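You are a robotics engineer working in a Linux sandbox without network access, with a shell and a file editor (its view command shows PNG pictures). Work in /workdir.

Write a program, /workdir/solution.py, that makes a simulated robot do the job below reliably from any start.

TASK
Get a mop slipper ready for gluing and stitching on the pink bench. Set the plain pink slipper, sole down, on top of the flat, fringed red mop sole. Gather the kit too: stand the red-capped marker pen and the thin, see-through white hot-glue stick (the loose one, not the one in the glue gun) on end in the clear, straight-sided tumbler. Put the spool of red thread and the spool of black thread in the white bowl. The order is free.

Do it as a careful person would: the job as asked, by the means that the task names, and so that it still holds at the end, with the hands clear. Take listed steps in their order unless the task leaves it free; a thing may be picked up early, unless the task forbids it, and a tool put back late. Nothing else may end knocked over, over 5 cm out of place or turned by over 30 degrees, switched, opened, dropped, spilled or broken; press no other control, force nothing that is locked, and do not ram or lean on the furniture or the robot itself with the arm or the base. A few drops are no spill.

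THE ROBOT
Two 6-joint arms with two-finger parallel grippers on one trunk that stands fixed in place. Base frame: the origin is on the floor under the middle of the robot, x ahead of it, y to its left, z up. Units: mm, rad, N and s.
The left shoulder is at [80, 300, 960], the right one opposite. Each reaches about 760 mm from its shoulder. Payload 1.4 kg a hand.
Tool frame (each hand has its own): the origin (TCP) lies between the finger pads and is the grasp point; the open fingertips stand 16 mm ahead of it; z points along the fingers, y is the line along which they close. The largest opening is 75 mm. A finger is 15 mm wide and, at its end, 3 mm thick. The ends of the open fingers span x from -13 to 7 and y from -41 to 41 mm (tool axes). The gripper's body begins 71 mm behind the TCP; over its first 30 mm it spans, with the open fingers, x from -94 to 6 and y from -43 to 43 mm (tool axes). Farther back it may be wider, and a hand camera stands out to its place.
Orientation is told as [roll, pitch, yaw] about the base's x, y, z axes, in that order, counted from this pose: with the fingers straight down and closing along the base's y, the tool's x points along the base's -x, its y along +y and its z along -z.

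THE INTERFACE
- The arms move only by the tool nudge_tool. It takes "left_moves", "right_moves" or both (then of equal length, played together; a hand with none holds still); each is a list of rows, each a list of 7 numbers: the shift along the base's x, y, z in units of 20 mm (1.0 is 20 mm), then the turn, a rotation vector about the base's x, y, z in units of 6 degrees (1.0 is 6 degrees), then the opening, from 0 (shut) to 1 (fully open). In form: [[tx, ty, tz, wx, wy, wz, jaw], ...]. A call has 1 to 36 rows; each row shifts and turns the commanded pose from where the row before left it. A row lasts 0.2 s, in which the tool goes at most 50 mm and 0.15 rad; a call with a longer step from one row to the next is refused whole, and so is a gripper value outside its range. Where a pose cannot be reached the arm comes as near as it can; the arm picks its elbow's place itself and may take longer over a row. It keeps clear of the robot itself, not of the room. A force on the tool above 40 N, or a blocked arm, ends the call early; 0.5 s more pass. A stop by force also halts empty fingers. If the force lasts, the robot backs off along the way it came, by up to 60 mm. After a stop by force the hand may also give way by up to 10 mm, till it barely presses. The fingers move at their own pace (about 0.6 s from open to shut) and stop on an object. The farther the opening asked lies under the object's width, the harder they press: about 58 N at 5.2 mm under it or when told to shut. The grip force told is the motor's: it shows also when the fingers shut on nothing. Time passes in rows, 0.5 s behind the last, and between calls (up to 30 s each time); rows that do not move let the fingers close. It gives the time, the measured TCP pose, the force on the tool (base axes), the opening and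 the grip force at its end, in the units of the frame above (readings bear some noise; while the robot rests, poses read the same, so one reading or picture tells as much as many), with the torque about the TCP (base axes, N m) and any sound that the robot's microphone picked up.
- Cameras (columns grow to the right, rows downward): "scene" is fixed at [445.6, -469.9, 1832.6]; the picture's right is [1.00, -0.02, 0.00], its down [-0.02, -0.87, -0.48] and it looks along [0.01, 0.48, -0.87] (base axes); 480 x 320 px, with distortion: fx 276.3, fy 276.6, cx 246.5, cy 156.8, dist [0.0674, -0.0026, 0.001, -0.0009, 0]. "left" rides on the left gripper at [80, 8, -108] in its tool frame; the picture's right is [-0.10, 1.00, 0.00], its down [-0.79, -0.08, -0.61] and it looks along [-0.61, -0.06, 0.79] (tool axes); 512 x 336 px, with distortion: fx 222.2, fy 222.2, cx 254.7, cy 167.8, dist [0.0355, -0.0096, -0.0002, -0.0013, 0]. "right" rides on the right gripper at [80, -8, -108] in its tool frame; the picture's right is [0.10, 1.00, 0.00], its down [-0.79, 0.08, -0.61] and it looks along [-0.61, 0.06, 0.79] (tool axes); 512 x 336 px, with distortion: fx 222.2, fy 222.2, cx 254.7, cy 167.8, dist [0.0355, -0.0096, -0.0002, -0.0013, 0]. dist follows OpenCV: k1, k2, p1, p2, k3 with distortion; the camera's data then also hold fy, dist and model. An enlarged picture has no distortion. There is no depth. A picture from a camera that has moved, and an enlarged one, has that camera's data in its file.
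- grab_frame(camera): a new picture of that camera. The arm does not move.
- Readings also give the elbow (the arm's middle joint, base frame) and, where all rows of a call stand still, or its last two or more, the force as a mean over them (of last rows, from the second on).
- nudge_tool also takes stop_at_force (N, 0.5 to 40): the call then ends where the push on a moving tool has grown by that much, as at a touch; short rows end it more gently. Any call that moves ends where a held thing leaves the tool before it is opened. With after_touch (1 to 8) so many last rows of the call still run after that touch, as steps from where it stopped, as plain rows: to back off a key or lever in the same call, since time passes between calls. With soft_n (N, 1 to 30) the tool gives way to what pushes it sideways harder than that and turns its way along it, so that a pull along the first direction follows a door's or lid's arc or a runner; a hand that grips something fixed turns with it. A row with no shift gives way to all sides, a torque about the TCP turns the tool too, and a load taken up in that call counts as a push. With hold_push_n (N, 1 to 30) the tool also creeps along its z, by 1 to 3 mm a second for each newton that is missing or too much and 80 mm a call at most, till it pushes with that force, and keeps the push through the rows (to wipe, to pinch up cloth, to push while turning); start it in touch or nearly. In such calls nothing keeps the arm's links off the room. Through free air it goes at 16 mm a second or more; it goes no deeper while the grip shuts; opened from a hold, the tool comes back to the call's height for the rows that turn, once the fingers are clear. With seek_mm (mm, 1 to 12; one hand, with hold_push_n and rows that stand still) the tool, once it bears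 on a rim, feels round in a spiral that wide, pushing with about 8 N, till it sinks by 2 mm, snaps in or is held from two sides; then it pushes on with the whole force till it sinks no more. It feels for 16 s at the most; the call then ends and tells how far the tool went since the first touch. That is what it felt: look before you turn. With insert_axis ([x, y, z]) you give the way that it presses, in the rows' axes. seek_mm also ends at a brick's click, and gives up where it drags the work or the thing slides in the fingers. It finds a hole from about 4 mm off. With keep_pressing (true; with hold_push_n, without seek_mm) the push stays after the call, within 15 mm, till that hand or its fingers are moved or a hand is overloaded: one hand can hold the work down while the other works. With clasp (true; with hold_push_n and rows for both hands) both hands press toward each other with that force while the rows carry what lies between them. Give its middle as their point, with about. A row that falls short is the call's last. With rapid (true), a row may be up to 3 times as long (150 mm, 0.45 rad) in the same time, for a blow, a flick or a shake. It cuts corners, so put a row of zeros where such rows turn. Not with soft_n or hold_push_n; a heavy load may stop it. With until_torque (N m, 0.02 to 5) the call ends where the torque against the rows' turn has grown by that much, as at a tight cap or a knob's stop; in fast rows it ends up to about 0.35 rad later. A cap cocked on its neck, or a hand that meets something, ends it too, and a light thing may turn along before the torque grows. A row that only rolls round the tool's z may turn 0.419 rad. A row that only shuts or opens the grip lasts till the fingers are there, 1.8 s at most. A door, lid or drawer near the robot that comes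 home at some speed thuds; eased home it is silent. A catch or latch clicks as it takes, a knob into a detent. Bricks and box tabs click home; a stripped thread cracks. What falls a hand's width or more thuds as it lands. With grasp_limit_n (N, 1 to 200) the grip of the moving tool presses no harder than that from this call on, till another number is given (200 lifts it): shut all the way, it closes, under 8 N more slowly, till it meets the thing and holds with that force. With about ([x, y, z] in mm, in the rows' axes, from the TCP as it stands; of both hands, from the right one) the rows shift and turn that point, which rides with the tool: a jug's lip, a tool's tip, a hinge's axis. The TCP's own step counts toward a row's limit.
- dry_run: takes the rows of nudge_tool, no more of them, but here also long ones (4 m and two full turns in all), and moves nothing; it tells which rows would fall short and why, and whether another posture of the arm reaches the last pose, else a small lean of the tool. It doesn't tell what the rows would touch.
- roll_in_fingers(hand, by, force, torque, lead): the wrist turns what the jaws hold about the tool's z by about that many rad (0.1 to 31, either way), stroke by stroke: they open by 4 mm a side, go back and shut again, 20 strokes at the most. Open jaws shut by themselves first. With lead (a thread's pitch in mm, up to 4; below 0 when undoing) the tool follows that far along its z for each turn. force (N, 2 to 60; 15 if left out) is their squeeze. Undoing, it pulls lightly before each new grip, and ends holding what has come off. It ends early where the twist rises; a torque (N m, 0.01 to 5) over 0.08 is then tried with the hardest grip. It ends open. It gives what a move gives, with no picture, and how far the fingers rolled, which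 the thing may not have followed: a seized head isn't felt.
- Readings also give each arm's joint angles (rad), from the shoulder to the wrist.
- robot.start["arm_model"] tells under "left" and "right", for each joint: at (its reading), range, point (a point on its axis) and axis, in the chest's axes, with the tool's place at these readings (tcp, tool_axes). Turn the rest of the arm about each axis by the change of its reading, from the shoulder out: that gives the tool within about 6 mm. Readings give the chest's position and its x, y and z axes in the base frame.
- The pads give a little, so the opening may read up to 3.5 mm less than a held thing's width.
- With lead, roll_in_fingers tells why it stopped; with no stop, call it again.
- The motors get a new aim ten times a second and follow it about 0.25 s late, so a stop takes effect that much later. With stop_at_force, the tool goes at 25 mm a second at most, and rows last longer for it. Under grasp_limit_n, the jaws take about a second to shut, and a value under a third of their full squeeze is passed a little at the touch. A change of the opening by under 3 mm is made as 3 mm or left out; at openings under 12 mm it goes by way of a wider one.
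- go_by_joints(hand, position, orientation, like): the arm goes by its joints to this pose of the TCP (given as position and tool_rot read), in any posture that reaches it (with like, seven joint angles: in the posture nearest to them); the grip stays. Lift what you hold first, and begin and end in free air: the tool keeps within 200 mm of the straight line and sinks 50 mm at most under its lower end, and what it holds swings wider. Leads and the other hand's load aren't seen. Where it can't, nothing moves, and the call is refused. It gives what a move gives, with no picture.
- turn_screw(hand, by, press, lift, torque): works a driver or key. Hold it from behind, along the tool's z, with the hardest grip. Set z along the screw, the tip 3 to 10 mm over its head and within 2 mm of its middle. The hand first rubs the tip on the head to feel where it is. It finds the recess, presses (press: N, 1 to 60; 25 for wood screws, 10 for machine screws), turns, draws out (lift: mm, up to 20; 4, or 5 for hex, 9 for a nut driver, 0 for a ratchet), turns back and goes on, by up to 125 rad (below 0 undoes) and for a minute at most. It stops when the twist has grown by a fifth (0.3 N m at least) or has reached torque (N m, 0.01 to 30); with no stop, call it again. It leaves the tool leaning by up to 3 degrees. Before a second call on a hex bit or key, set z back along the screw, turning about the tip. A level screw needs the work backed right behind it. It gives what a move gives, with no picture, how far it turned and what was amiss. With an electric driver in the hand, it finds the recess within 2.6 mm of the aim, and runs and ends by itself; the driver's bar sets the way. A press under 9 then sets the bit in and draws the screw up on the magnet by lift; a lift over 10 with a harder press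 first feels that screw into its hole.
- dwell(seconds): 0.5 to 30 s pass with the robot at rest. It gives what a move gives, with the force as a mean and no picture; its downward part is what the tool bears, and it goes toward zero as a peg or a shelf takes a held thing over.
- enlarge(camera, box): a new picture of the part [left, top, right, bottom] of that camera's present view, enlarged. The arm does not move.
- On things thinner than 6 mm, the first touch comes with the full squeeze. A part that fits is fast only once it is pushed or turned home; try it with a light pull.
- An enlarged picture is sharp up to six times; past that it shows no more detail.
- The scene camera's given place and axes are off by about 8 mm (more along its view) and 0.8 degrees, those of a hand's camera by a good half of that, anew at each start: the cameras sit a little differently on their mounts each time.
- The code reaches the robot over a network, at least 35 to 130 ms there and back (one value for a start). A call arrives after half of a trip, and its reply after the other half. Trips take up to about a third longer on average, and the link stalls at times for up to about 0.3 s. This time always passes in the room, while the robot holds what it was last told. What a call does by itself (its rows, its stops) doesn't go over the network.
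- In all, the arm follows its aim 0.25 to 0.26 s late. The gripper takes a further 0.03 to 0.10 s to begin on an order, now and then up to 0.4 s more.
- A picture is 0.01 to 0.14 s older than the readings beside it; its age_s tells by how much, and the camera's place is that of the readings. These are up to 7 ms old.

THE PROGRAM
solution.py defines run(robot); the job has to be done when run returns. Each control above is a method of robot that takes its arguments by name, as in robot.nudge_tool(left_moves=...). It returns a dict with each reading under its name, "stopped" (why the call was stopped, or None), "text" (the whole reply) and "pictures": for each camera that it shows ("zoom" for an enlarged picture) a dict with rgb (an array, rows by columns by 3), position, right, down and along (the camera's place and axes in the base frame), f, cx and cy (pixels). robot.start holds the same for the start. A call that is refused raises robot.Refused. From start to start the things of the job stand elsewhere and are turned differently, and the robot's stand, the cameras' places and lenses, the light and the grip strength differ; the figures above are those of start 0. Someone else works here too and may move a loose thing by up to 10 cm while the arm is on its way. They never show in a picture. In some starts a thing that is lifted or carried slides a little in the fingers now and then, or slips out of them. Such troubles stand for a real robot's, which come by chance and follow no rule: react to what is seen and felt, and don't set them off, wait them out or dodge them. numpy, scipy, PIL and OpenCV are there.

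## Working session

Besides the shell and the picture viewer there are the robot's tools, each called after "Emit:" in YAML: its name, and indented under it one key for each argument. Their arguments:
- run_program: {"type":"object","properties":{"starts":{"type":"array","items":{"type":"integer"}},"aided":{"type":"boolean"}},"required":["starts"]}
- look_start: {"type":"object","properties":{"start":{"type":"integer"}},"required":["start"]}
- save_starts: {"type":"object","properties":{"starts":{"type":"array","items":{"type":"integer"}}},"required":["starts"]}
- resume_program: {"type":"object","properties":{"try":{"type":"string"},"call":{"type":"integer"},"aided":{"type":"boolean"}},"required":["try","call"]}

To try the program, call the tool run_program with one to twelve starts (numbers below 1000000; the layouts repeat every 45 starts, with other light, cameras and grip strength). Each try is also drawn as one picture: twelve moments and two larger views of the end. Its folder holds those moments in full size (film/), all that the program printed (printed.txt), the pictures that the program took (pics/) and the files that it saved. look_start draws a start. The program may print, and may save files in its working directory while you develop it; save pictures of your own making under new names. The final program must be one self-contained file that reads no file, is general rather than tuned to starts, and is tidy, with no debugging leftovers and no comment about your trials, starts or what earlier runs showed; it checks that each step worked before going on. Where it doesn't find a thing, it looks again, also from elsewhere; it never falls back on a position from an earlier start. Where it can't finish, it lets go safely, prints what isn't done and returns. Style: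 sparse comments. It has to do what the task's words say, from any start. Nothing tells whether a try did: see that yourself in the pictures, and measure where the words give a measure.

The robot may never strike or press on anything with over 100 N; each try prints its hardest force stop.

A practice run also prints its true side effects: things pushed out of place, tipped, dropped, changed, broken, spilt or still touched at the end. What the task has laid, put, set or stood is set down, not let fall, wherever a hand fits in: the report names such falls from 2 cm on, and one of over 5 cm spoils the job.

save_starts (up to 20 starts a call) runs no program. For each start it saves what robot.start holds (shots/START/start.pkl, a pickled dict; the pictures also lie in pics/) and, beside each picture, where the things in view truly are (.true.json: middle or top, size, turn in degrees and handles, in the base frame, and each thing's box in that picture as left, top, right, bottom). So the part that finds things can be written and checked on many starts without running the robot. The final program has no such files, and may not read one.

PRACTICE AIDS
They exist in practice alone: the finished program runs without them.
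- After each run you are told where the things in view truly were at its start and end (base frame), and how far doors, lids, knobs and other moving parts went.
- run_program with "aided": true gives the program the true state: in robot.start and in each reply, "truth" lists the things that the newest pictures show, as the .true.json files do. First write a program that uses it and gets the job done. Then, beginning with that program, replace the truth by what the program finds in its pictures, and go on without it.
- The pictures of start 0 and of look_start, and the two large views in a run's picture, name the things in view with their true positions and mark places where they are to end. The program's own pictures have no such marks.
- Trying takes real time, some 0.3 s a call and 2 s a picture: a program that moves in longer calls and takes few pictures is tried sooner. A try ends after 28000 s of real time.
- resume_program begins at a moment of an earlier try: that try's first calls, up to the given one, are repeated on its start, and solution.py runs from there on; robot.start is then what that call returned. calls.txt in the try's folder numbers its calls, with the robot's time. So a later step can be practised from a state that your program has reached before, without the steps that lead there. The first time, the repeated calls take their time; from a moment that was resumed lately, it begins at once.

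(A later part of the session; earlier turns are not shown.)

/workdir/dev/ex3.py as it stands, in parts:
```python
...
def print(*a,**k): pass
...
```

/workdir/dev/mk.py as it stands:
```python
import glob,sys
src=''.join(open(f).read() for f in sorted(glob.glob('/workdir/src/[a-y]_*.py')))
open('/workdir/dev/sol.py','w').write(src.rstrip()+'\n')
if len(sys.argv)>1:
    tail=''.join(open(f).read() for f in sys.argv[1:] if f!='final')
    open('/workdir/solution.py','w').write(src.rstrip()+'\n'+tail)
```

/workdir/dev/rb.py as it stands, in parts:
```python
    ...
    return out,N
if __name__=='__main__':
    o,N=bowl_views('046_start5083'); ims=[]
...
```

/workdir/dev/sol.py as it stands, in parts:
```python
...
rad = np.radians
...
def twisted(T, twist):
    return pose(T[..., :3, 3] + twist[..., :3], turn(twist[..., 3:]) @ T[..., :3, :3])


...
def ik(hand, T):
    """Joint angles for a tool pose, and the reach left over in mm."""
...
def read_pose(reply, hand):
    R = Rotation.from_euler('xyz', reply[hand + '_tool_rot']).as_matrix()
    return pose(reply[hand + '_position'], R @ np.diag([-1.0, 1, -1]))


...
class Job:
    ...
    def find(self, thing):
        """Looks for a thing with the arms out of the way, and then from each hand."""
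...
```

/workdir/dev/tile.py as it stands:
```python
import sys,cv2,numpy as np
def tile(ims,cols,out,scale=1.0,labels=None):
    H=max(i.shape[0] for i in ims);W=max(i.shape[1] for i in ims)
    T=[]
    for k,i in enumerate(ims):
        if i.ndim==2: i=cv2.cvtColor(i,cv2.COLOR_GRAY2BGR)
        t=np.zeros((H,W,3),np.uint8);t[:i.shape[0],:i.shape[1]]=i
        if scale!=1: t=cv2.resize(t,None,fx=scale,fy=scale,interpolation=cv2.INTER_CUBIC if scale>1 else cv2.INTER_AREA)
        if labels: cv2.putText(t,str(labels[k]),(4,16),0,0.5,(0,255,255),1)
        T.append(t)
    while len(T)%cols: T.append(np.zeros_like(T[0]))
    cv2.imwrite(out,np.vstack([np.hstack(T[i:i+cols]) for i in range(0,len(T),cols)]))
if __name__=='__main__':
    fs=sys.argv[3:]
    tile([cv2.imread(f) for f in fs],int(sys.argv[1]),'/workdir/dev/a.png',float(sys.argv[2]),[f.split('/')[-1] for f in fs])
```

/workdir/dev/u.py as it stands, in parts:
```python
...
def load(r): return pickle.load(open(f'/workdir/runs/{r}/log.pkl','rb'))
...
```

```bash
cd /workdir/dev; cp ../solution.py ../solution_048.py.bak; cat f.py; python3 f.py 048; ls ../runs/048_start6309/pics | tr '\n' ' ' | sed 's/[0-9]*_[a-z]*.json//g'; echo; tail -75 ../runs/048_start6309/calls.txt | tr '\n' ';'
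```

```text
"""tile of the program's last close-ups (mop, bowl, tumbler) for each try of a run"""
import sys,glob,cv2,numpy as np
rows=[]
D=sorted(glob.glob('/workdir/runs/%s_*'%sys.argv[1]),key=lambda d:int(d.split('start')[-1]))
for d in D:
    Z=sorted(glob.glob(d+'/pics/*_zoom.png'),key=lambda f:int(f.split('/')[-1].split('_')[0]))[-5:]
    ims=[cv2.imread(Z[k]) for k in (0,2,4)]
    ims=[cv2.resize(ims[0][:,80:400],(190,190),interpolation=cv2.INTER_AREA),cv2.resize(ims[1][70:250,150:330],(190,190)),cv2.resize(ims[2][80:270,145:335],(190,190))]
    im=np.hstack(ims);cv2.putText(im,d.split('start')[-1],(3,16),0,.6,(255,255,0),2);rows.append(im)
rows+=[rows[0]*0]*(len(rows)%2)
cv2.imwrite('a.png',np.vstack([np.hstack(rows[i:i+2]) for i in range(0,len(rows),2)]))
 000_left.png  000_right.png  000_scene.png  006_scene.png  007_zoom.png  008_zoom.png  009_zoom.png  010_zoom.png  011_zoom.png  012_zoom.png  013_zoom.png  014_zoom.png  017_left.png  019_left.png  022_left.png  024_left.png  028_right.png  031_right.png  033_right.png  036_right.png  039_scene.png  042_zoom.png  043_left.png  049_zoom.png  050_left.png  065_zoom.png  066_left.png  075_zoom.png  076_left.png  083_zoom.png  087_zoom.png  088_left.png  093_zoom.png  094_left.png  105_zoom.png  106_left.png  110_zoom.png  111_left.png  117_zoom.png  121_zoom.png  122_right.png  127_zoom.png  128_right.png  139_zoom.png  142_zoom.png  148_zoom.png  151_zoom.png  152_right.png  157_zoom.png  158_right.png  171_zoom.png  172_zoom.png  173_zoom.png  174_zoom.png  175_zoom.png  176_zoom.png  177_zoom.png  178_zoom.png  179_zoom.png  180_zoom.png  185_zoom.png  186_right.png  189_zoom.png  190_right.png  201_zoom.png  207_zoom.png  213_zoom.png  214_zoom.png  215_zoom.png  216_zoom.png  217_zoom.png  218_zoom.png  219_zoom.png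  220_zoom.png  221_zoom.png  223_right.png  225_right.png  227_right.png  230_right.png  232_zoom.png  233_zoom.png  234_zoom.png  235_zoom.png 
130 245.9 s nudge_tool;131 247.0 s nudge_tool;132 247.1 s enlarge;133 247.4 s grab_frame;134 248.7 s nudge_tool;135 249.7 s nudge_tool;136 250.7 s nudge_tool;137 251.6 s nudge_tool;138 252.8 s nudge_tool;139 253.8 s nudge_tool;140 255.4 s nudge_tool;141 258.0 s nudge_tool;142 260.4 s nudge_tool;143 262.6 s nudge_tool;144 269.5 s nudge_tool;145 269.6 s enlarge;146 269.7 s enlarge;147 270.3 s enlarge;148 270.4 s enlarge;149 270.5 s enlarge;150 270.5 s enlarge;151 270.6 s enlarge;152 270.7 s enlarge;153 270.8 s enlarge;154 270.9 s enlarge;155 275.0 s nudge_tool;156 279.4 s nudge_tool;157 283.8 s nudge_tool;158 283.8 s enlarge;159 283.9 s grab_frame;160 285.7 s nudge_tool;161 287.5 s nudge_tool;162 287.5 s enlarge;163 287.6 s grab_frame;164 289.1 s nudge_tool;165 290.0 s nudge_tool;166 291.9 s nudge_tool;167 294.3 s nudge_tool;168 295.2 s nudge_tool;169 297.4 s nudge_tool;170 303.1 s nudge_tool;171 308.5 s nudge_tool;172 308.5 s enlarge;173 310.1 s nudge_tool;174 311.3 s nudge_tool;175 312.3 s nudge_tool;176 315.9 s nudge_tool;177 316.9 s nudge_tool;178 317.0 s enlarge;179 319.0 s nudge_tool;180 321.0 s nudge_tool;181 323.6 s nudge_tool;182 329.4 s nudge_tool;183 329.4 s enlarge;184 330.6 s enlarge;185 330.7 s enlarge;186 330.8 s enlarge;187 330.9 s enlarge;188 330.9 s enlarge;189 331.0 s enlarge;190 331.1 s enlarge;191 331.2 s enlarge;192 335.4 s nudge_tool;193 335.5 s grab_frame;194 340.4 s nudge_tool;195 340.4 s grab_frame;196 345.4 s nudge_tool;197 345.4 s grab_frame;198 350.5 s nudge_tool;199 350.6 s grab_frame;200 356.5 s nudge_tool;201 357.0 s enlarge;202 357.2 s enlarge;203 357.3 s enlarge;204 357.8 s enlarge;
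```

View /workdir/runs/048_start6309/film.png

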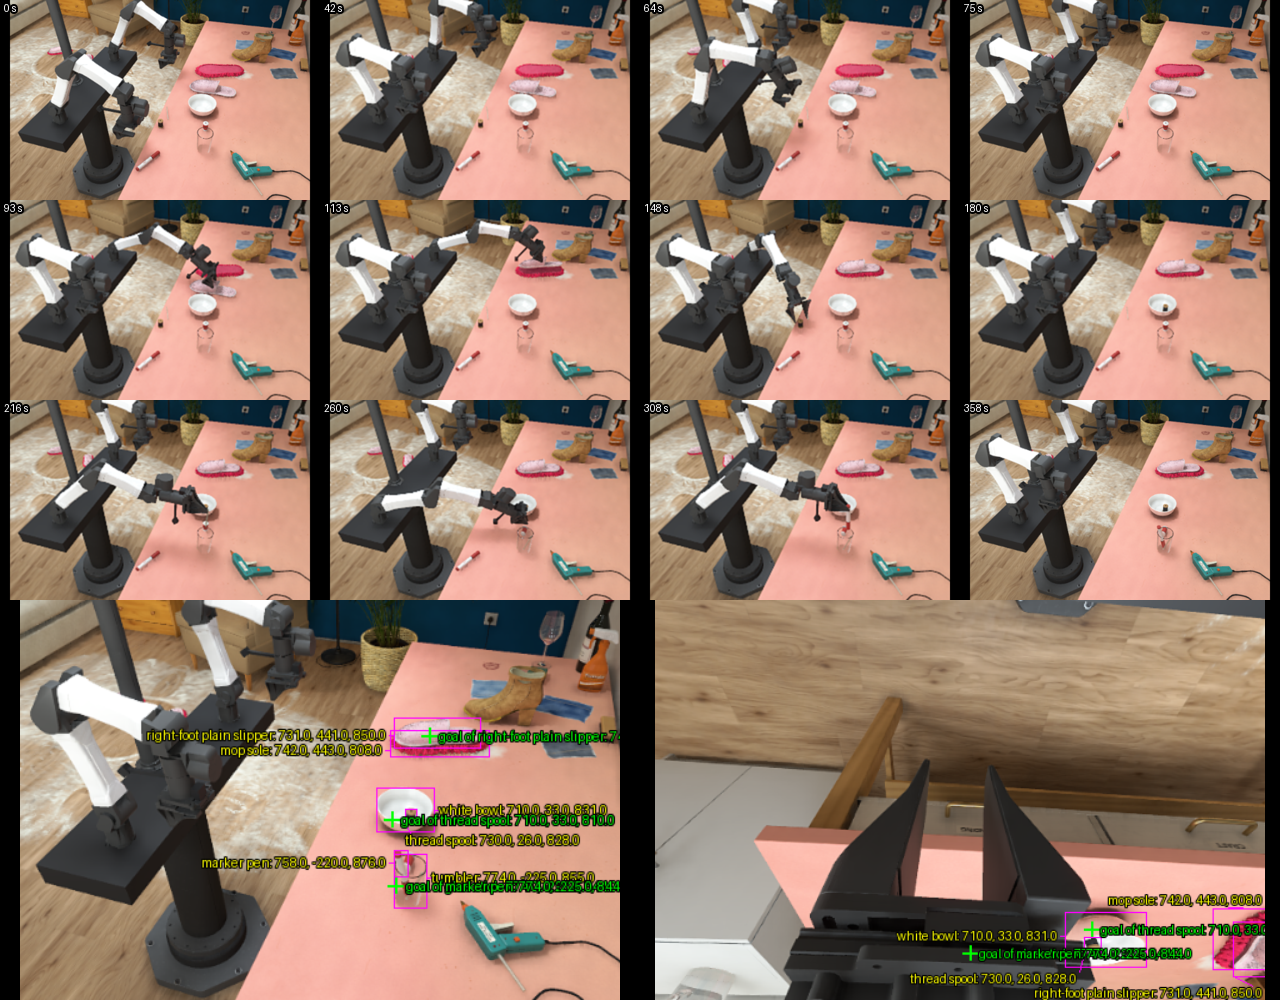

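```bash
cd /workdir/dev; cp a.png b.png; python3 - <<'E'
import cv2,numpy as np
d='../runs/048_start6309/pics/'
n=['151_zoom','152_right','157_zoom','158_right','172_zoom','230_right']
ims=[cv2.resize(cv2.imread(d+k+'.png'),(640,420)) for k in n]
cv2.imwrite('a.png',np.vstack([np.hstack(ims[i:i+2]) for i in (0,2,4)]))
E
```

```text
(no output)
```

View /workdir/dev/a.png

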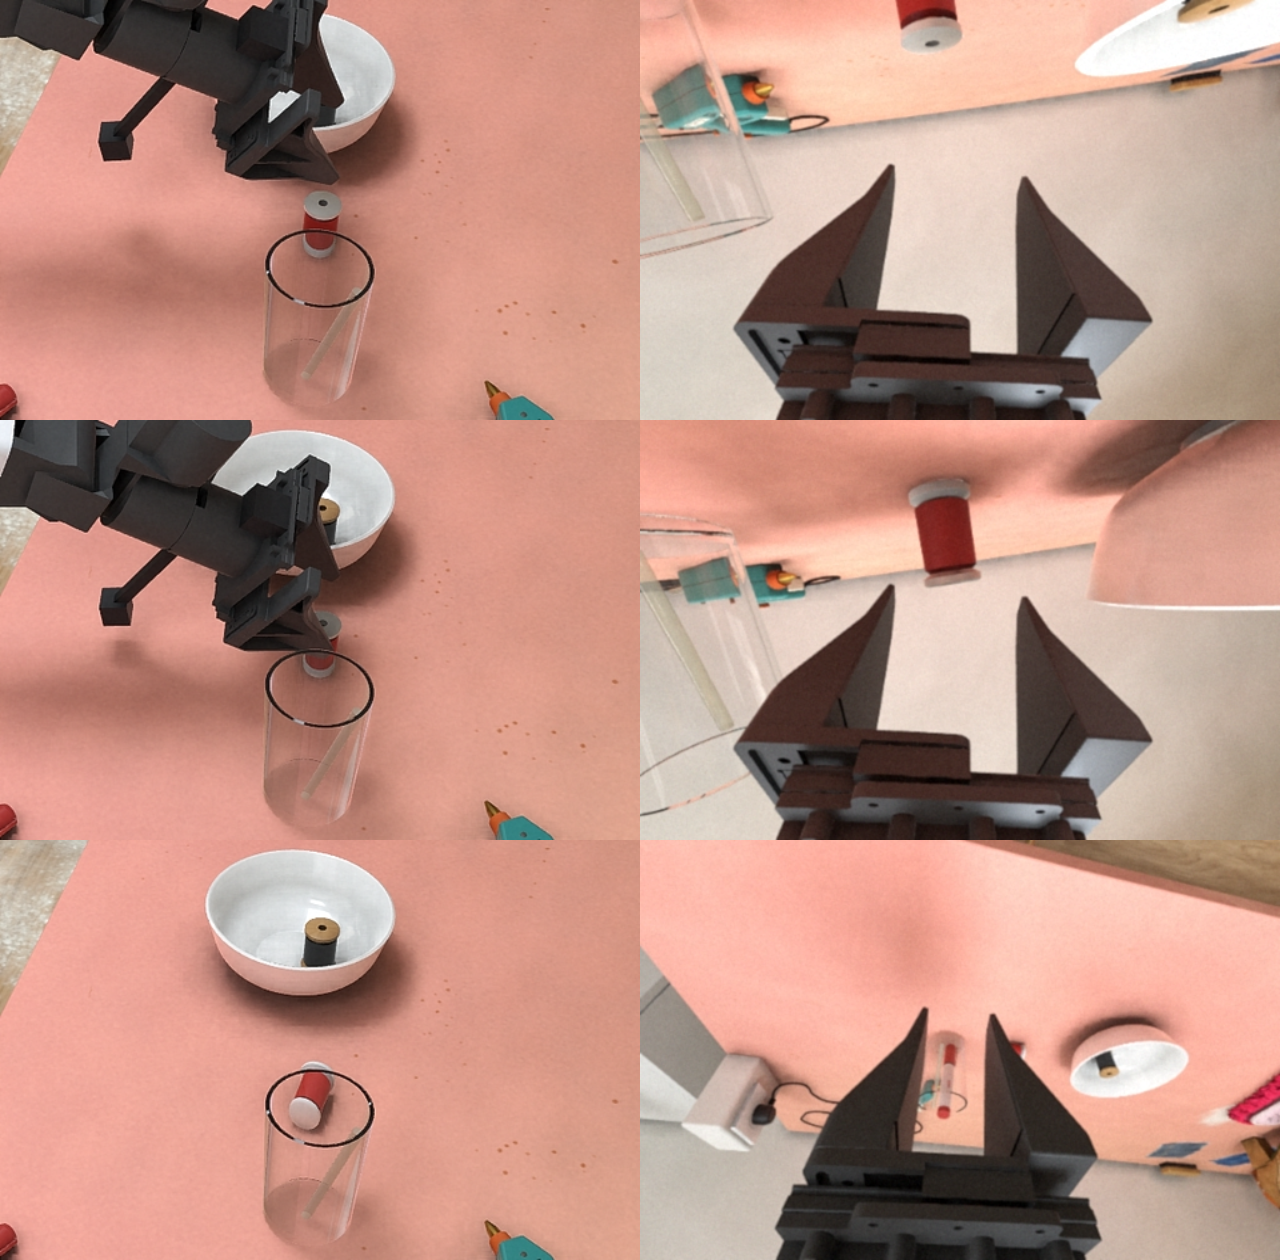

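View /workdir/dev/b.png

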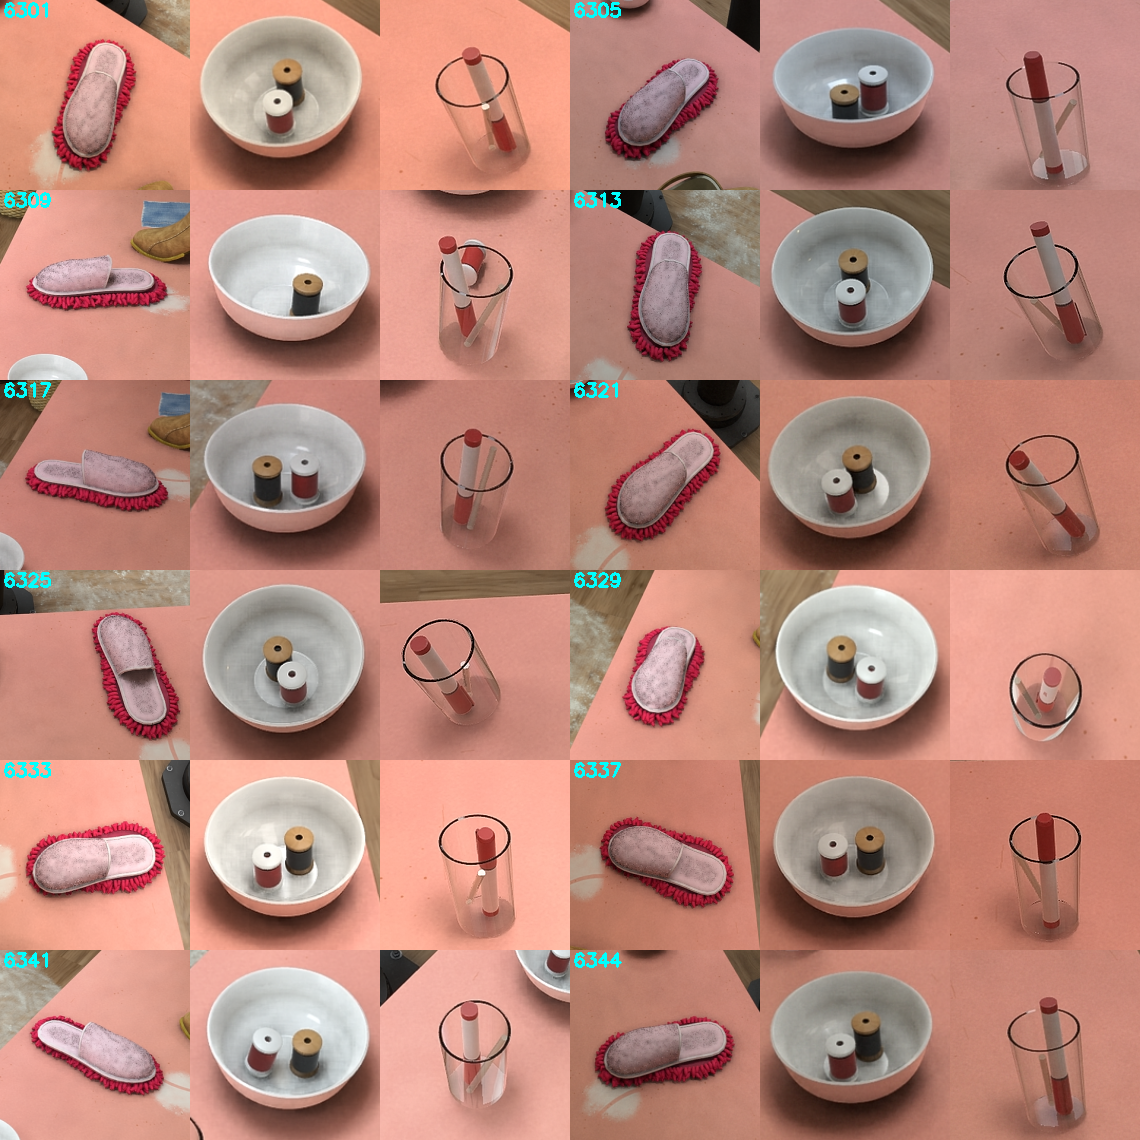

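```bash
cd /workdir/dev; python3 mk.py tail.py
```

```text
(no output)
```

Emit:
run_program:
  starts: [6309,6341]

```text
start 6309: the program ran to its end; ended at 324 s after 182 calls; force stops 0; side effects: none; picture: runs/049_start6309/film.png
truly, at the start (base frame, mm): thread spool middle [756.0, -96.0, 821.0], turned 135.0 degrees; white bowl middle [710.0, 33.0, 831.0], turned -159.0 degrees; thread spool middle [534.0, -147.0, 821.0], turned -25.0 degrees; glue stick middle [538.0, -43.0, 803.0], turned -68.0 degrees; tumbler middle [774.0, -225.0, 855.0], turned 124.0 degrees; marker pen middle [553.0, -372.0, 809.0], turned 63.0 degrees; right-foot plain slipper middle [733.0, 231.0, 834.0], turned 178.0 degrees; mop sole middle [742.0, 443.0, 808.0], turned -162.0 degrees; craft drawer middle [720.0, 300.0, 673.0], slid to 0.0 (shut 0.0, open 340.0); mending drawer middle [720.0, -233.0, 673.0], slid to 0.0 (shut 0.0, open 340.0)
truly, at the end (base frame, mm): thread spool middle [694.0, 19.0, 830.0], turned 156.0 degrees; white bowl middle [710.0, 33.0, 831.0], turned -160.0 degrees; thread spool middle [732.0, 26.0, 828.0], turned -4.0 degrees; glue stick middle [763.0, -237.0, 857.0], turned -150.0 degrees; tumbler middle [774.0, -225.0, 855.0], turned 124.0 degrees; marker pen middle [773.0, -215.0, 877.0], turned -10.0 degrees; right-foot plain slipper middle [737.0, 438.0, 850.0], turned -161.0 degrees; mop sole middle [738.0, 443.0, 808.0], turned -162.0 degrees
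truly, parts that move: craft drawer slides from 0 (shut) to 340 (open) mm: 0 at the start, 0 to 0 on the way, 0 at the end; mending drawer slides from 0 (shut) to 340 (open) mm: 0 at the start, 0 to 0 on the way, 0 at the end; glue gun trigger slides from 0 (shut) to 14 (open) mm: -0 at the start, -0 to -0 on the way, -0 at the end; glue gun switch slides from 0 (shut) to 12 (open) mm: 0 at the start, 0 to 0 on the way, 0 at the end; loaded glue stick slides from 0 (shut) to 80 (open) mm: 0 at the start, 0 to 0 on the way, 0 at the end

start 6341: the program ran to its end; ended at 312 s after 183 calls; force stops 0; side effects: none; picture: runs/049_start6341/film.png
truly, at the start (base frame, mm): thread spool middle [707.0, -217.0, 821.0], turned -164.0 degrees; white bowl middle [598.0, -18.0, 831.0], turned -21.0 degrees; thread spool middle [511.0, -237.0, 821.0], turned -44.0 degrees; glue stick middle [463.0, -215.0, 803.0], turned -80.0 degrees; tumbler middle [600.0, -207.0, 855.0], turned 22.0 degrees; marker pen middle [502.0, -357.0, 809.0], turned 86.0 degrees; right-foot plain slipper middle [582.0, 149.0, 834.0], turned 1.0 degrees; mop sole middle [630.0, 391.0, 808.0], turned 0.0 degrees; mending drawer middle [670.0, -283.0, 673.0], slid to 0.0 (shut 0.0, open 340.0); craft drawer middle [670.0, 250.0, 673.0], slid to 0.0 (shut 0.0, open 340.0)
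truly, at the end (base frame, mm): thread spool middle [579.0, -29.0, 828.0], turned -163.0 degrees; white bowl middle [598.0, -18.0, 831.0], turned -21.0 degrees; thread spool middle [615.0, -9.0, 828.0], turned -25.0 degrees; glue stick middle [620.0, -139.0, 856.0], turned 39.0 degrees; tumbler middle [607.0, -142.0, 855.0], turned 23.0 degrees; marker pen middle [597.0, -135.0, 876.0], turned -4.0 degrees; right-foot plain slipper middle [630.0, 388.0, 850.0], turned 1.0 degrees; mop sole middle [631.0, 391.0, 808.0], turned 0.0 degrees
truly, parts that move: mending drawer slides from 0 (shut) to 340 (open) mm: 0 at the start, 0 to 0 on the way, 0 at the end; craft drawer slides from 0 (shut) to 340 (open) mm: 0 at the start, 0 to 0 on the way, 0 at the end; glue gun trigger slides from 0 (shut) to 14 (open) mm: -0 at the start, -0 to -0 on the way, -0 at the end; glue gun switch slides from 0 (shut) to 12 (open) mm: 0 at the start, 0 to 0 on the way, 0 at the end; loaded glue stick slides from 0 (shut) to 80 (open) mm: 0 at the start, 0 to 0 on the way, 0 at the end
```

```bash
cd /workdir/dev; python3 mk.py final; grep -n "choose\|SETBACK" ../runs/049_start6309/notes.txt ../runs/049_start6341/notes.txt | cut -c1-150
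```

```text
../runs/049_start6309/notes.txt:47: 33 choose  -> [left,slipper,direct] 
../runs/049_start6309/notes.txt:97: 64 choose  -> [left,black spool,direct] 
../runs/049_start6309/notes.txt:145: 95 choose  -> [right,glue stick,direct] 
../runs/049_start6309/notes.txt:191:120 choose  -> [right,red spool,direct] 
../runs/049_start6309/notes.txt:237:149 choose  -> [right,marker,direct] 
../runs/049_start6309/notes.txt:281:178 choose  ->  
../runs/049_start6341/notes.txt:46: 33 choose  -> [left,slipper,direct] 
../runs/049_start6341/notes.txt:95: 67 choose  -> [right,black spool,direct] 
../runs/049_start6341/notes.txt:144: 96 choose  -> [right,red spool,direct] 
../runs/049_start6341/notes.txt:189:123 choose  -> [right,glue stick,direct] 
../runs/049_start6341/notes.txt:232:150 choose  -> [right,marker,direct] 
../runs/049_start6341/notes.txt:276:179 choose  ->  
```

```bash
cd /workdir/dev; sed -n 188,236p ../runs/049_start6309/notes.txt | grep -v "fuse" | cut -c1-170; cat ../src/a_geom.py | sed -n 1,153p
```

```text
120 taking [left,red spool,False] ->  
120 drawing [right,red spool] ->  None
120 drawing [left,red spool] ->  None
120 choose  -> [right,red spool,direct] 
120 taking [right,red spool,False] -> Move(c10.1 p[748.6 -96.3 840.5] pitch60 gap64) 
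121 set_jaw [64] ->  gap 63.6 at [ 236.4 -301.8  977.5]
122 travel [right,[748.6 -96.3 910.5]] ->  err [-0.8  0.6  1.7] gap 63.6 
124 search [red spool,25] -> [0.80,S,[756.1 -94.4 800. ]] 
124 look [right,red spool] ->  
124 taking [right,red spool,False] -> Move(c13.1 p[748.5 -96.5 840.5] pitch60 gap64) 
125 go [[748.5 -96.5 910.5]] ->  err [ 0.1  1.  -2.3] F [3.7, 1.1, 1.1] gap 63.6 n=2 
125 approach [right,red spool,f,70] -> Move(c13.1 p[748.5 -96.5 840.5] pitch60 gap64) 
127 go [[748.5 -96.5 857. ]] ->  err [ 0.8 -1.1 -0.5] F [-0.7, 0.1, 0.2] gap 63.6 n=2 
129 search [red spool,25] -> [0.53,S,[755.9 -94.6 800. ]] 
129 look [right,red spool] ->  
129 last_look [right,red spool,Move(c13.1 p[748.5 -96.5 840.5] pitch60 gap64)] -> [748.5 -96.6 840.5] 
131 go [[748.5 -96.6 857. ]] ->  err [ 0.3 -1.1  0.2] F [-13.1, -3.6, -0.7] gap 63.6 n=1.2 
133 go [[748.5 -96.6 840.5],7] ->  err [-0.4 -0.   0. ] F [-8.8, -1.8, 0.7] gap 63.6 n=2 
134 set_jaw [0] ->  gap 26.6 at [746.7 -95.8 829.5]
135 set_jaw [0] ->  gap 26.6 at [746.7 -95.8 829.5]
135 take [right,red spool,False] ->  
136 go [[746.7 -95.8 874.5],10] ->  err [ -3.7  -0.8 -12.6] F [8.0, 1.5, -1.4] gap 26.6 n=None 
137 travel [right,[677.3  16.6 926.8]] ->  err [-2.4 -0.7 -0.3] gap 26.6 
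139 look [right,bowl] ->  
140 go [[677.1  16.4 926.8]] ->  err [-0.7 -0.4 -2. ] F [-8.5, -4.1, -2.9] gap 26.6 n=2 
140 approach [right,bowl,f,66] -> Move(c9.2 p[677.1  16.4 860.8] pitch55 gap38) 
142 go [[677.1  16.4 872.8],12] ->  err [0.4 0.2 0.3] F [-9.0, -4.8, 0.1] gap 26.6 n=1.5 
144 look [right,bowl] ->  
144 last_look [right,bowl,Move(c9.2 p[677.1  16.4 860.8] pitch55 gap38)] -> [677.2  16.4 860.8] 
145 go [[677.2  16.4 860.8],3] ->  err [-1.1 -0.4 -8.4] F [0.2, 0.1, 1.4] gap 26.6 n=None 
146 set_jaw [38] ->  gap 38.4 at [677.4  16.1 851.8]
147 go [[677.4  16.1 916.8],12] ->  err [-1.  -0.3  2.3] F [-2.9, -2.7, -1.2] gap 38.6 n=None 
147 let_go [right,38,bowl] ->  
147 set_down [right,red spool,False] ->  
147 deliver [right,red spool,False] ->  
148 travel [right,[ 235. -300.  975.]] ->  err [-3.5 -0.5  1.1] gap 38.6 
148 withdraw [right] ->  
149 in_bowl [red spool,scene] -> [1,[693.9  18.9 808. ]] 
149 in_place [red spool,scene] -> True 
149 taking [right,marker,False] -> Move(c0.0 p[ 529.7 -416.3  818.2] pitch0 gap46) 
"""Sets the slipper on the mop sole, the spools in the bowl, and the marker and glue stick in the tumbler."""
from collections import namedtuple
from contextlib import suppress
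from functools import lru_cache
from itertools import product

import cv2
import numpy as np
from scipy.spatial import cKDTree
from scipy.spatial.transform import Rotation

BENCH = 800.0
X, Y, Z = np.eye(3)
SIDE = {'left': 1, 'right': -1}
GOALS = {'slipper': 'mop sole', 'red spool': 'bowl', 'black spool': 'bowl',
         'glue stick': 'tumbler', 'marker': 'tumbler'}
rad = np.radians
norm = np.linalg.norm


# ---------------------------------------------------------------- geometry and kinematics

def unit(v):
    return v / np.maximum(norm(v, axis=-1, keepdims=True), 1e-9)


def turn(axis, angle=1.0):
    v = np.asarray(angle, float)[..., None] * axis
    return Rotation.from_rotvec(v.reshape(-1, 3)).as_matrix().reshape(v.shape + (3,))


def rotvec(R):
    return Rotation.from_matrix(R).as_rotvec()


def pose(p=(0, 0, 0), R=np.eye(3)):
    p = np.asarray(p, float)
    T = np.zeros(np.broadcast_shapes(p.shape[:-1], R.shape[:-2]) + (4, 4))
    T[..., :3, :3], T[..., :3, 3], T[..., 3, 3] = R, p, 1
    return T


def inv(T):
    R = np.swapaxes(T[..., :3, :3], -1, -2)
    return pose(-(R @ T[..., :3, 3:])[..., 0], R)


def apply(T, points):
    return points @ np.swapaxes(T[..., :3, :3], -1, -2) + T[..., None, :3, 3]


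def shifted(T, by):
    return pose(T[..., :3, 3] + by, T[..., :3, :3])


def twisted(T, twist):
    return pose(T[..., :3, 3] + twist[..., :3], turn(twist[..., 3:]) @ T[..., :3, :3])


def about(poses, point, R):
    return pose(point + (R @ (poses[..., :3, 3] - point)[..., None])[..., 0], R @ poses[..., :3, :3])


def aligned(a, b):
    """The shortest turns that take the unit vector a to the unit vectors b."""
    axis = np.cross(a, b)
    return turn(unit(axis + 1e-9 * X), np.arctan2(norm(axis, axis=-1), b @ a))


def on_bench(x, y, yaw):
    return pose((x, y, BENCH), turn(Z, yaw))


def twist_between(A, B):
    return np.r_[B[:3, 3] - A[:3, 3], rotvec(B[:3, :3] @ A[:3, :3].T)]


def grid(*axes):
    return np.array(list(product(*axes)), float).T


def pointing(azimuth, pitch, roll=0.0):
    """Tool axes with the fingers leaning from straight down toward an azimuth."""
    return turn(Z, azimuth) @ turn(Y, np.pi - pitch) @ turn(Z, roll)


UPPER, FORE, LINK = 264.0, 252.3, 73.8
WRIST = np.array([-43.3, 0, -166.7])


def base(hand):
    return np.array([60.0, 300 * SIDE[hand], 960])


def skeleton(hand, q):
    """The elbow and the two wrist joints for joint angles q."""
    slope = np.cumsum(q[..., 1:4], -1)
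    out = 20 + np.cumsum(np.sin(slope) * [UPPER, FORE, LINK], -1)
    up = np.cumsum(np.cos(slope) * [UPPER, FORE, LINK], -1)
    return base(hand) + np.stack([out * np.cos(q[..., :1]), out * np.sin(q[..., :1]), up], -1)


def fk(hand, q):
    R = turn(Z, q[..., 0]) @ turn(Y, q[..., 1:4].sum(-1)) @ turn(X, q[..., 4]) @ turn(Z, q[..., 5])
    return pose(skeleton(hand, q)[..., 2, :] - R @ WRIST, R)


def ik(hand, T):
    """Joint angles for a tool pose, and the reach left over in mm."""
    W = T[..., :3, 3] + T[..., :3, :3] @ WRIST - base(hand)
    azimuth = np.arctan2(W[..., 1], W[..., 0])
    M = turn(Z, -azimuth) @ T[..., :3, :3]
    slope = np.arctan2(M[..., 0, 2], M[..., 2, 2]) % (2 * np.pi)
    out = np.hypot(W[..., 0], W[..., 1]) - 20 - LINK * np.sin(slope)
    up = W[..., 2] - LINK * np.cos(slope)
    span = np.hypot(out, up)
    bend = np.arccos(np.clip((span ** 2 - UPPER ** 2 - FORE ** 2) / (2 * UPPER * FORE), -1, 1))
    shoulder = np.arctan2(out, up) - np.arctan2(FORE * np.sin(bend), UPPER + FORE * np.cos(bend))
    q = np.stack([azimuth, shoulder, bend, slope - shoulder - bend, -np.arcsin(np.clip(M[..., 1, 2], -1, 1)),
                  np.arctan2(M[..., 1, 0], M[..., 1, 1])], -1)
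    return q, UPPER + FORE - span


def jacobian(hand, q):
    """The TCP's motion and the tool's turn (rows) for each joint (columns)."""
    joints, T, F = skeleton(hand, q), fk(hand, q), turn(Z, q[..., 0])
    across = F[..., 1]
    axes = np.stack([F[..., 2], across, across, across, (F @ turn(Y, q[..., 1:4].sum(-1)))[..., 0], T[..., :3, 2]], -2)
    pivots = np.concatenate([base(hand) + np.array([[0], [20]]) * F[..., None, :, 0], joints, joints[..., 2:, :]], -2)
    return np.swapaxes(np.concatenate([np.cross(axes, T[..., None, :3, 3] - pivots), axes], -1), -1, -2)


def sag(q):
    """How far the links bend under their own weight, as joint angles."""
    upper, fore, hand = np.moveaxis(np.sin(np.cumsum(q[..., 1:4], -1)), -1, 0)
    return rad(np.stack([0 * hand, .27 * upper + .24 * fore + .12 * hand, .07 * fore, .23 * hand,
                         .28 * np.cos(q[..., 1:4].sum(-1)) * np.sin(q[..., 4]), -.12 * hand * np.sin(q[..., 5])], -1))


def bent(q, least):
    """Nearly the same pose, with the elbow bent by at least an angle."""
    return q + np.maximum(least - q[..., 2:3], 0) * [0, -.49, 1, -.51, 0, 0]


def joint_margin(q):
    return np.min(np.minimum(q - [-1.2, -1.2, -1.0, -1.29, -1.4, -2.05], [1.2, 2.0, 2.7, 1.77, 1.4, 2.05] - q), -1)


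def read_pose(reply, hand):
    R = Rotation.from_euler('xyz', reply[hand + '_tool_rot']).as_matrix()
    return pose(reply[hand + '_position'], R @ np.diag([-1.0, 1, -1]))
```

```bash
cd /workdir/dev; sed -n 1,185p ../src/b_shapes.py
```

```text
# ---------------------------------------------------------------- shapes

# Colours as multiples of the bench's own.
PLAIN, WHITE, RED, BLACK = (1, 1, 1), (.96, 1.34, 1.48), (.62, .24, .24), (.2, .18, .18)
TAN, MILKY, PINK, CRIMSON = (.79, .89, .71), (.87, 1.0, 1.01), (.98, 1.2, 1.38), (.9, .28, .56)
SMOKY, PALE, OLIVE = (.45, .45, .45), (.82, 1.03, 1.09), (.83, .88, .81)


@lru_cache(None)
def contrast(a, b):
    """Channel weights that give 1 for the step from colour b to a, and little for shading."""
    a, b = np.array(a, float), np.array(b, float)
    w = np.linalg.solve(.04 * np.eye(3) + np.outer(a, a) + np.outer(b, b), a - b)
    return w / (w @ (a - b))


def rings(profile, spacing=7.0):
    """Points on the surface that an (r, z) profile sweeps round the z axis."""
    profile = np.array(profile, float)
    points = []
    for a, b in zip(profile, profile[1:]):
        for r, z in np.linspace(a, b, int(norm(b - a) / spacing) + 2):
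            angle = np.linspace(0, 2 * np.pi, int(2 * np.pi * r / spacing) + 6, endpoint=False)
            points.append(np.c_[r * np.cos(angle), r * np.sin(angle), angle * 0 + z])
    return np.unique(np.vstack(points).round(3), axis=0)


def arc(z, r, middle, half, left, right):
    n = max(5, int(2 * half * r / 5))
    angle = middle + half * ((np.arange(n) + .5) * 2 / n - 1)
    out = np.c_[np.cos(angle), np.sin(angle), np.zeros(n)]
    return r * out + z * Z, np.cross(Z, out), np.tile(contrast(left, right), (n, 1))


class Shape:
    """Origin on the bench, z up. edges(eye) gives outline points, their tangents and colour steps."""
    yaws = np.zeros(1)
    step = 3.0
    rough = 0.5
    rest = 0.0
    shadow = 0.0        # the contact shadow swallows edges lower than this
    steepness = 0.0     # the least slope of a line of sight along which the outline is sharp
    radius = 45.0
    height = 0.0
    seed = None
    lying = False


class Lathe(Shape):
    """Sections (from, to, radius, colour) on one axis, standing along z or lying along x."""

    def __init__(self, sections, lying=False, step=3.0, both_ways=False):
        self.sections, self.lying, self.step = sections, lying, step
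        self.radius = max(s[2] for s in sections)
        self.half = sections[-1][1]
        self.shadow = 5.5 if self.radius > 5 else -1
        self.frame = pose(self.radius * Z, turn(Y, np.pi / 2)) if lying else pose(self.half * Z)
        profile = [(0, -self.half)] + [(r, z) for a, b, r, _ in sections for z in (a, b)] + [(0, self.half)]
        self.cloud = apply(self.frame, rings(profile))
        if lying:
            span = 2 * np.pi if both_ways else np.pi
            self.yaws = np.linspace(0, span, int(span * self.half / step / 1.3) + 6, endpoint=False)
            self.seed = (self.radius, next(c for a, b, r, c in sections if b > 0))

    def edges(self, eye):
        eye = apply(inv(self.frame), eye)[0]
        toward, far = np.arctan2(eye[1], eye[0]), np.hypot(eye[0], eye[1])
        parts = []
        for a, b, r, colour in self.sections:
            n = int((b - a) / 6)
            for side in (1, -1):
                angle = toward + side * np.arccos(min(r / far, .99))
                along = np.linspace(a + 2.5, b - 2.5, n)[:, None] * Z
                parts.append((along + r * np.array([np.cos(angle), np.sin(angle), 0]),
                              np.tile(side * Z, (n, 1)), np.tile(contrast(colour, PLAIN), (n, 1))))
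        for (_, z, r0, below), (_, _, r1, above) in zip(self.sections, self.sections[1:]):
            if below != above:
                parts.append(arc(z, max(r0, r1) if (eye[2] > z) == (r1 > r0) else min(r0, r1), toward, 1.1,
                                 above, below))
        for sign, (_, _, r, colour) in ((-1, self.sections[0]), (1, self.sections[-1])):
            facing = sign * eye[2] > self.half
            colours = (colour, PLAIN) if facing == (sign > 0) else (PLAIN, colour)
            parts.append(arc(sign * self.half, r, toward + np.pi * facing, 1.45, *colours))
        points, tangents, weights = map(np.vstack, zip(*parts))
        shown = np.ones(len(points), bool)
        for a, b, r, _ in self.sections:
            for z in (a, b):
                t = (z - points[:, 2]) / (eye[2] - points[:, 2] + 1e-6)
                crossing = points[:, :2] + t[:, None] * (eye - points)[:, :2]
                shown &= (t < 1e-4) | (t > 1) | (norm(crossing, axis=1) > r - .05)
        return apply(self.frame, points[shown]), tangents[shown] @ self.frame[:3, :3].T, weights[shown]


class Vessel(Shape):
    """An open vessel, seen by its rim: circles (radius, colour inside, colour outside)."""

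    def __init__(self, profile, circles, step, steepness):
        self.profile, self.step, self.steepness = np.array(profile, float), step, steepness
        self.radius, self.height = self.profile[-1]
        self.cloud = rings(profile)
        parts = [arc(self.height, r, 0, np.pi, inside, outside) for r, inside, outside in circles]
        self.rim = tuple(map(np.vstack, zip(*parts)))

    def edges(self, eye):
        return self.rim


class Convex(Shape):
    """A nearly convex thing, seen by the hull of its corners."""
    yaws = rad(np.arange(0, 360, 6))

    def __init__(self, corners, colour, step, rough, rest=0.0):
        self.step, self.rough, self.rest = step, rough, rest
        self.cloud = corners + rest * Z
        self.weight = contrast(colour, PLAIN)
        self.seed = (rest + corners[:, 2].max() * .7, colour)

    def ring(self, eye):
        flat = (self.cloud - eye)[:, :2] / np.maximum(eye[2] - self.cloud[:, 2:], 5)
        return self.cloud[cv2.convexHull(np.float32(flat * 1000), returnPoints=False)[:, 0]]

    def edges(self, eye):
        start = self.ring(eye)
        side = np.roll(start, -1, 0) - start
        length = norm(side, axis=1)
        count = np.where(length < 45, np.round(length / 10), 0).astype(int)
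        k = np.repeat(np.arange(len(start)), count)
        share = (np.arange(len(k)) - (np.cumsum(count) - count)[k] + .5) / count[k]
        return start[k] + share[:, None] * side[k], unit(side[k]), np.tile(self.weight, (len(k), 1))


class Flat(Convex):
    steepness = .35

    def ring(self, eye):
        return np.vstack([self.cloud[1::2], self.cloud[-2::-2]])


def slab(outline, heights):
    return np.array([(x, y, z) for x, left, right in outline for y in (left, right) for z in heights], float)


def slipper_corners(outline, crown, sole, boxy):
    """The sole, and over its front the arches of the vamp: crown holds their heights."""
    angle = np.linspace(0, np.pi, 13)[1:-1]
    across, up = np.sign(np.cos(angle)) * np.abs(np.cos(angle)) ** boxy, np.sin(angle) ** boxy
    arches = []
    for k, ((x, left, right), top) in enumerate(zip(outline[5:], crown)):
        arches.append(np.c_[x - 17 * up * (k == 0), (left + right) / 2 + ((left - right) / 2 - 3) * across,
                            sole[1] + (top - sole[1]) * up])
    return np.vstack([slab(outline, sole)] + arches)


# Outlines as (x, left edge, right edge), the toe toward +x.
SLIPPER_OUTLINE = [(-137, 8, -10), (-128, 27, -31), (-113, 38, -41), (-90, 43, -44), (-55, 42, -43), (-20, 44, -43),
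                   (5, 48, -46), (30, 53, -51), (55, 56, -55), (80, 57, -52), (100, 54, -42), (118, 44, -31),
                   (131, 30, -15), (138, 14, 3)]
MOP_OUTLINE = [(-159, 14, -14), (-147, 40, -40), (-128, 56, -57), (-100, 66, -63), (-60, 63, -62), (-20, 63, -63),
               (20, 71, -71), (55, 77, -77), (85, 77, -76), (115, 67, -63), (143, 46, -44), (160, 22, -9)]
SLIPPER = slipper_corners(SLIPPER_OUTLINE, (71, 68, 62, 56, 50, 45, 37, 23), (10.5, 15), .95)
MOP_TOP = 15.0


def spool(flange, thread, lying):
    return Lathe([(-21.5, -17.5, 14, flange), (-17.5, 17.5, 12.5, thread), (17.5, 21.5, 14, flange)], lying)


def stick(colour):
    return Lathe([(-50, 50, 3.5, colour)], True, 2.5)


SHAPES = {
    'mop sole': [Flat(slab(MOP_OUTLINE, (10,)), CRIMSON, 8, 3.0)],
    'bowl': [Vessel([(0, 8), (30, 8), (48, 16), (61, 30), (69, 45), (74, 61)], [(74.5, WHITE, PLAIN)], 5, .25)],
    'slipper': [Convex(SLIPPER, PINK, 6, 1.0), Convex(SLIPPER, PINK, 6, 1.0, rest=MOP_TOP)],
    'marker': [Lathe([(-67.5, -59.5, 7.7, RED), (-59.5, 19, 8.3, PALE), (19, 67.5, 8.8, RED)], True, 4, True)],
    'red spool': [spool(PALE, RED, False), spool(PALE, RED, True)],
    'black spool': [spool(TAN, BLACK, False), spool(TAN, BLACK, True)],
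    'tumbler': [Vessel([(0, 10), (30, 10), (34.5, 110)], [(36, SMOKY, PLAIN), (33.2, PLAIN, SMOKY)], 3, .42)],
    'glue stick': [stick(MILKY)],
}
# On end, the stick catches less light.
ON_END = {'marker': SHAPES['marker'][0], 'glue stick': stick(OLIVE)}
```

```bash
cd /workdir/dev; cat > lg.py <<'E'
from u import *
def cmds(L,hand):
    T=read_pose(L[0][2],hand); out=[]
    for i,(n,k,r) in enumerate(L):
        if n=='nudge_tool' and hand+'_moves' in k:
            for row in np.array(k[hand+'_moves']):
                T=twisted(T,row[:6]*np.repeat([20,rad(6)],3))
            out.append((i,len(k[hand+'_moves']),T,read_pose(r,hand),r))
            if r['stopped']: T=read_pose(r,hand)
    return out
if __name__=='__main__':
    L=load(sys.argv[1]);hand=sys.argv[2];a,b=map(int,sys.argv[3:5])
    np.set_printoptions(precision=1,formatter={'float':lambda x:'%6.1f'%x})
    for i,n,T,R,r in cmds(L,hand):
        if a<=i<=b:
            qa,s=ik(hand,T);qr=ik(hand,R)[0]
            print(i,'%2d t%.1f'%(n,r['t']),'cmd',T[:3,3],'d',R[:3,3]-T[:3,3],'sp%5.1f'%s,'qa',np.degrees(qa)[1:4],'lag',np.degrees(qa-qr),r['text'][r['text'].find('short')-30:][:70] if 'short' in r['text'] else '')
E
python3 lg.py 049_start6309 right 120 148; python3 -c "
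from u import *
L=load('049_start6309');print(L[133][2]['text'][:1500]);print(L[132][1],L[133][1])"
```

```text
120  2 t224.8 cmd [ 234.7 -300.9  975.6] d [   1.9   -1.2    1.6] sp195.5 qa [ -13.3  103.2   88.6] lag [   0.1   -0.5    0.7   -0.3   -0.2    0.2] 
121 30 t231.4 cmd [ 747.1  -92.2  911.4] d [   0.4   -0.9    6.5] sp  8.9 qa [  69.1   21.3   25.1] lag [   0.1    1.0   -1.1    0.8    0.1   -0.1] 
124  2 t233.3 cmd [ 750.2 -100.3  909.8] d [  -0.6    3.1    3.9] sp  8.0 qa [  69.7   20.2   25.8] lag [  -0.2    0.8   -1.1    1.0    0.3   -0.4] 
125  7 t235.3 cmd [ 748.6 -101.1  849.1] d [  -1.5    2.3    5.9] sp 11.0 qa [  74.0   23.7   20.1] lag [  -0.3    1.0   -0.6   -0.2   -0.3   -0.2] 
126  2 t236.3 cmd [ 750.2 -100.5  854.9] d [   0.3    1.4    7.1] sp  9.9 qa [  74.2   22.5   20.9] lag [  -0.1    0.6   -0.0   -0.2   -0.1    0.4] 
129  2 t237.7 cmd [ 749.1  -95.2  865.4] d [  -1.9   -1.9  -12.6] sp 11.2 qa [  72.6   24.0   20.1] lag [   0.1   -1.0    0.1   -0.3    0.2    0.2] 
130  3 t238.9 cmd [ 749.7  -93.2  874.4] d [  -0.4   -2.9  -10.6] sp 10.4 qa [  72.2   23.0   20.9] lag [   0.2   -1.3    0.9   -0.8    0.0   -0.3] 
131  5 t240.5 cmd [ 747.1  -92.2  841.5] d [   2.5   -2.8    7.1] sp  5.9 qa [  77.5   17.3   24.7] lag [   0.3    0.7   -0.4    0.5   -0.1   -0.0] 
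132  2 t241.5 cmd [ 746.3  -91.5  838.8] d [   2.3   -3.3    7.1] sp  5.5 qa [  77.9   16.8   25.2] lag [   0.3    0.8   -0.5    0.4   -0.0    0.2] 
133  2 t244.1 cmd [ 746.3  -91.5  838.8] d [   0.9   -2.3   -3.9] sp  5.5 qa [  77.9   16.8   25.2] lag [   0.2   -0.5    0.1    0.3    0.1    0.1] 
134  2 t245.1 cmd [ 746.3  -91.5  838.8] d [   0.9   -2.3   -3.9] sp  5.5 qa [  77.9   16.8   25.2] lag [   0.2   -0.5    0.1    0.3    0.1    0.1] 
135  8 t247.3 cmd [ 743.8  -92.3  881.2] d [  -0.5   -2.8  -13.5] sp  8.1 qa [  71.9   20.3   26.2] lag [   0.2   -1.8    1.5   -1.1    0.0    0.2] 
136 13 t250.7 cmd [ 675.4   18.1  946.0] d [  -0.6   -0.4  -14.0] sp 12.1 qa [  61.6   24.9   32.8] lag [   0.1   -1.3    0.3   -0.4    0.3   -0.6] 
139  2 t252.1 cmd [ 675.8   20.0  942.8] d [   0.2   -2.1  -11.3] sp 13.4 qa [  61.5   26.2   31.2] lag [   0.1   -1.3    0.9   -1.0   -0.3   -0.5] 
140  8 t254.3 cmd [ 675.6   19.4  874.5] d [  -1.0   -1.3    6.0] sp  9.9 qa [  69.3   22.5   32.5] lag [   0.0    1.5   -1.8    0.7   -0.1    0.1] 
141  2 t255.3 cmd [ 678.7   18.7  872.9] d [  -0.9   -0.6    6.1] sp  8.1 qa [  70.6   20.3   33.2] lag [   0.0    1.2   -1.1    0.2    0.2    0.5] 
144  8 t257.7 cmd [ 675.6   15.7  849.3] d [   1.0    1.3    8.5] sp 12.5 qa [  70.5   25.3   29.3] lag [  -0.0    0.5    0.5   -0.3    0.2    0.4] 
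145  2 t258.9 cmd [ 675.6   15.7  849.3] d [   2.2    1.8    9.1] sp 12.5 qa [  70.5   25.3   29.3] lag [  -0.1    0.8   -0.3    0.8    0.0    0.4] 
146 10 t261.4 cmd [ 676.7   16.3  932.3] d [   0.4   -0.1   -6.1] sp  7.3 qa [  65.2   19.3   37.0] lag [   0.0   -1.5    2.0   -1.3    0.1    0.1] 
147 29 t267.9 cmd [ 228.0 -300.9  973.8] d [   3.2   -0.2    2.0] sp198.6 qa [ -13.6  104.1   89.3] lag [  -0.2   -0.7    1.0   -0.3   -0.2    0.0] 
t: 244.1
left_position: [234.3, 302.3, 973.2]
left_tool_rot: [-0.014, -0.011, 0.005]
left_ft_force: [2.0, -0.8, 0.4]
left_mean force: [2.6, -1.05, 1.29]
left_moment: [-0.02, -0.04, 0.03]
left_finger_gap: 38.4
left_finger_force: 0.0
left_joint angles: [-0.023, -0.215, 0.0, 2.042, 1.304, 1.557, -0.017]
left_elbow: [24.1, 299.2, 1218.1]
right_position: [747.2, -93.8, 834.9]
right_tool_rot: [0.434, -0.989, -0.215]
right_ft_force: [4.2, 0.8, 0.2]
right_mean force: [1.42, -0.04, 0.11]
right_moment: [0.01, 0.01, 0.0]
right_finger_gap: 26.6
right_finger_force: 28.6
right_joint angles: [0.272, 1.372, 0.0, 0.52, 0.199, 1.553, 0.26]
right_elbow: [329.3, -224.9, 1012.0]
right joints allow a turn about the tool's z of: [1.745, -2.269]
chest position: [-0.1, 0.0, 959.9]
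chest axes: [[1.0, 0.0, 0.0], [0.0, 1.0, 0.0], [0.0, 0.0, 1.0]]
{'right_moves': [[-0.04096774529214144, 0.033842953288186095, -0.13223894922563204, 0.04470790915106761, 0.08077972827663225, -0.007785380081912433, 0.8533333333333334], [0.0, 0.0, 0.0, 0.0, 0.0, 0.0, 0.8533333333333334]]} {'right_moves': [[0.0, 0.0, 0.0, 0.0, 0.0, 0.0, 0.0], [0.0, 0.0, 0.0, 0.0, 0.0, 0.0, 0.0]], 'grasp_limit_n': 30}
```

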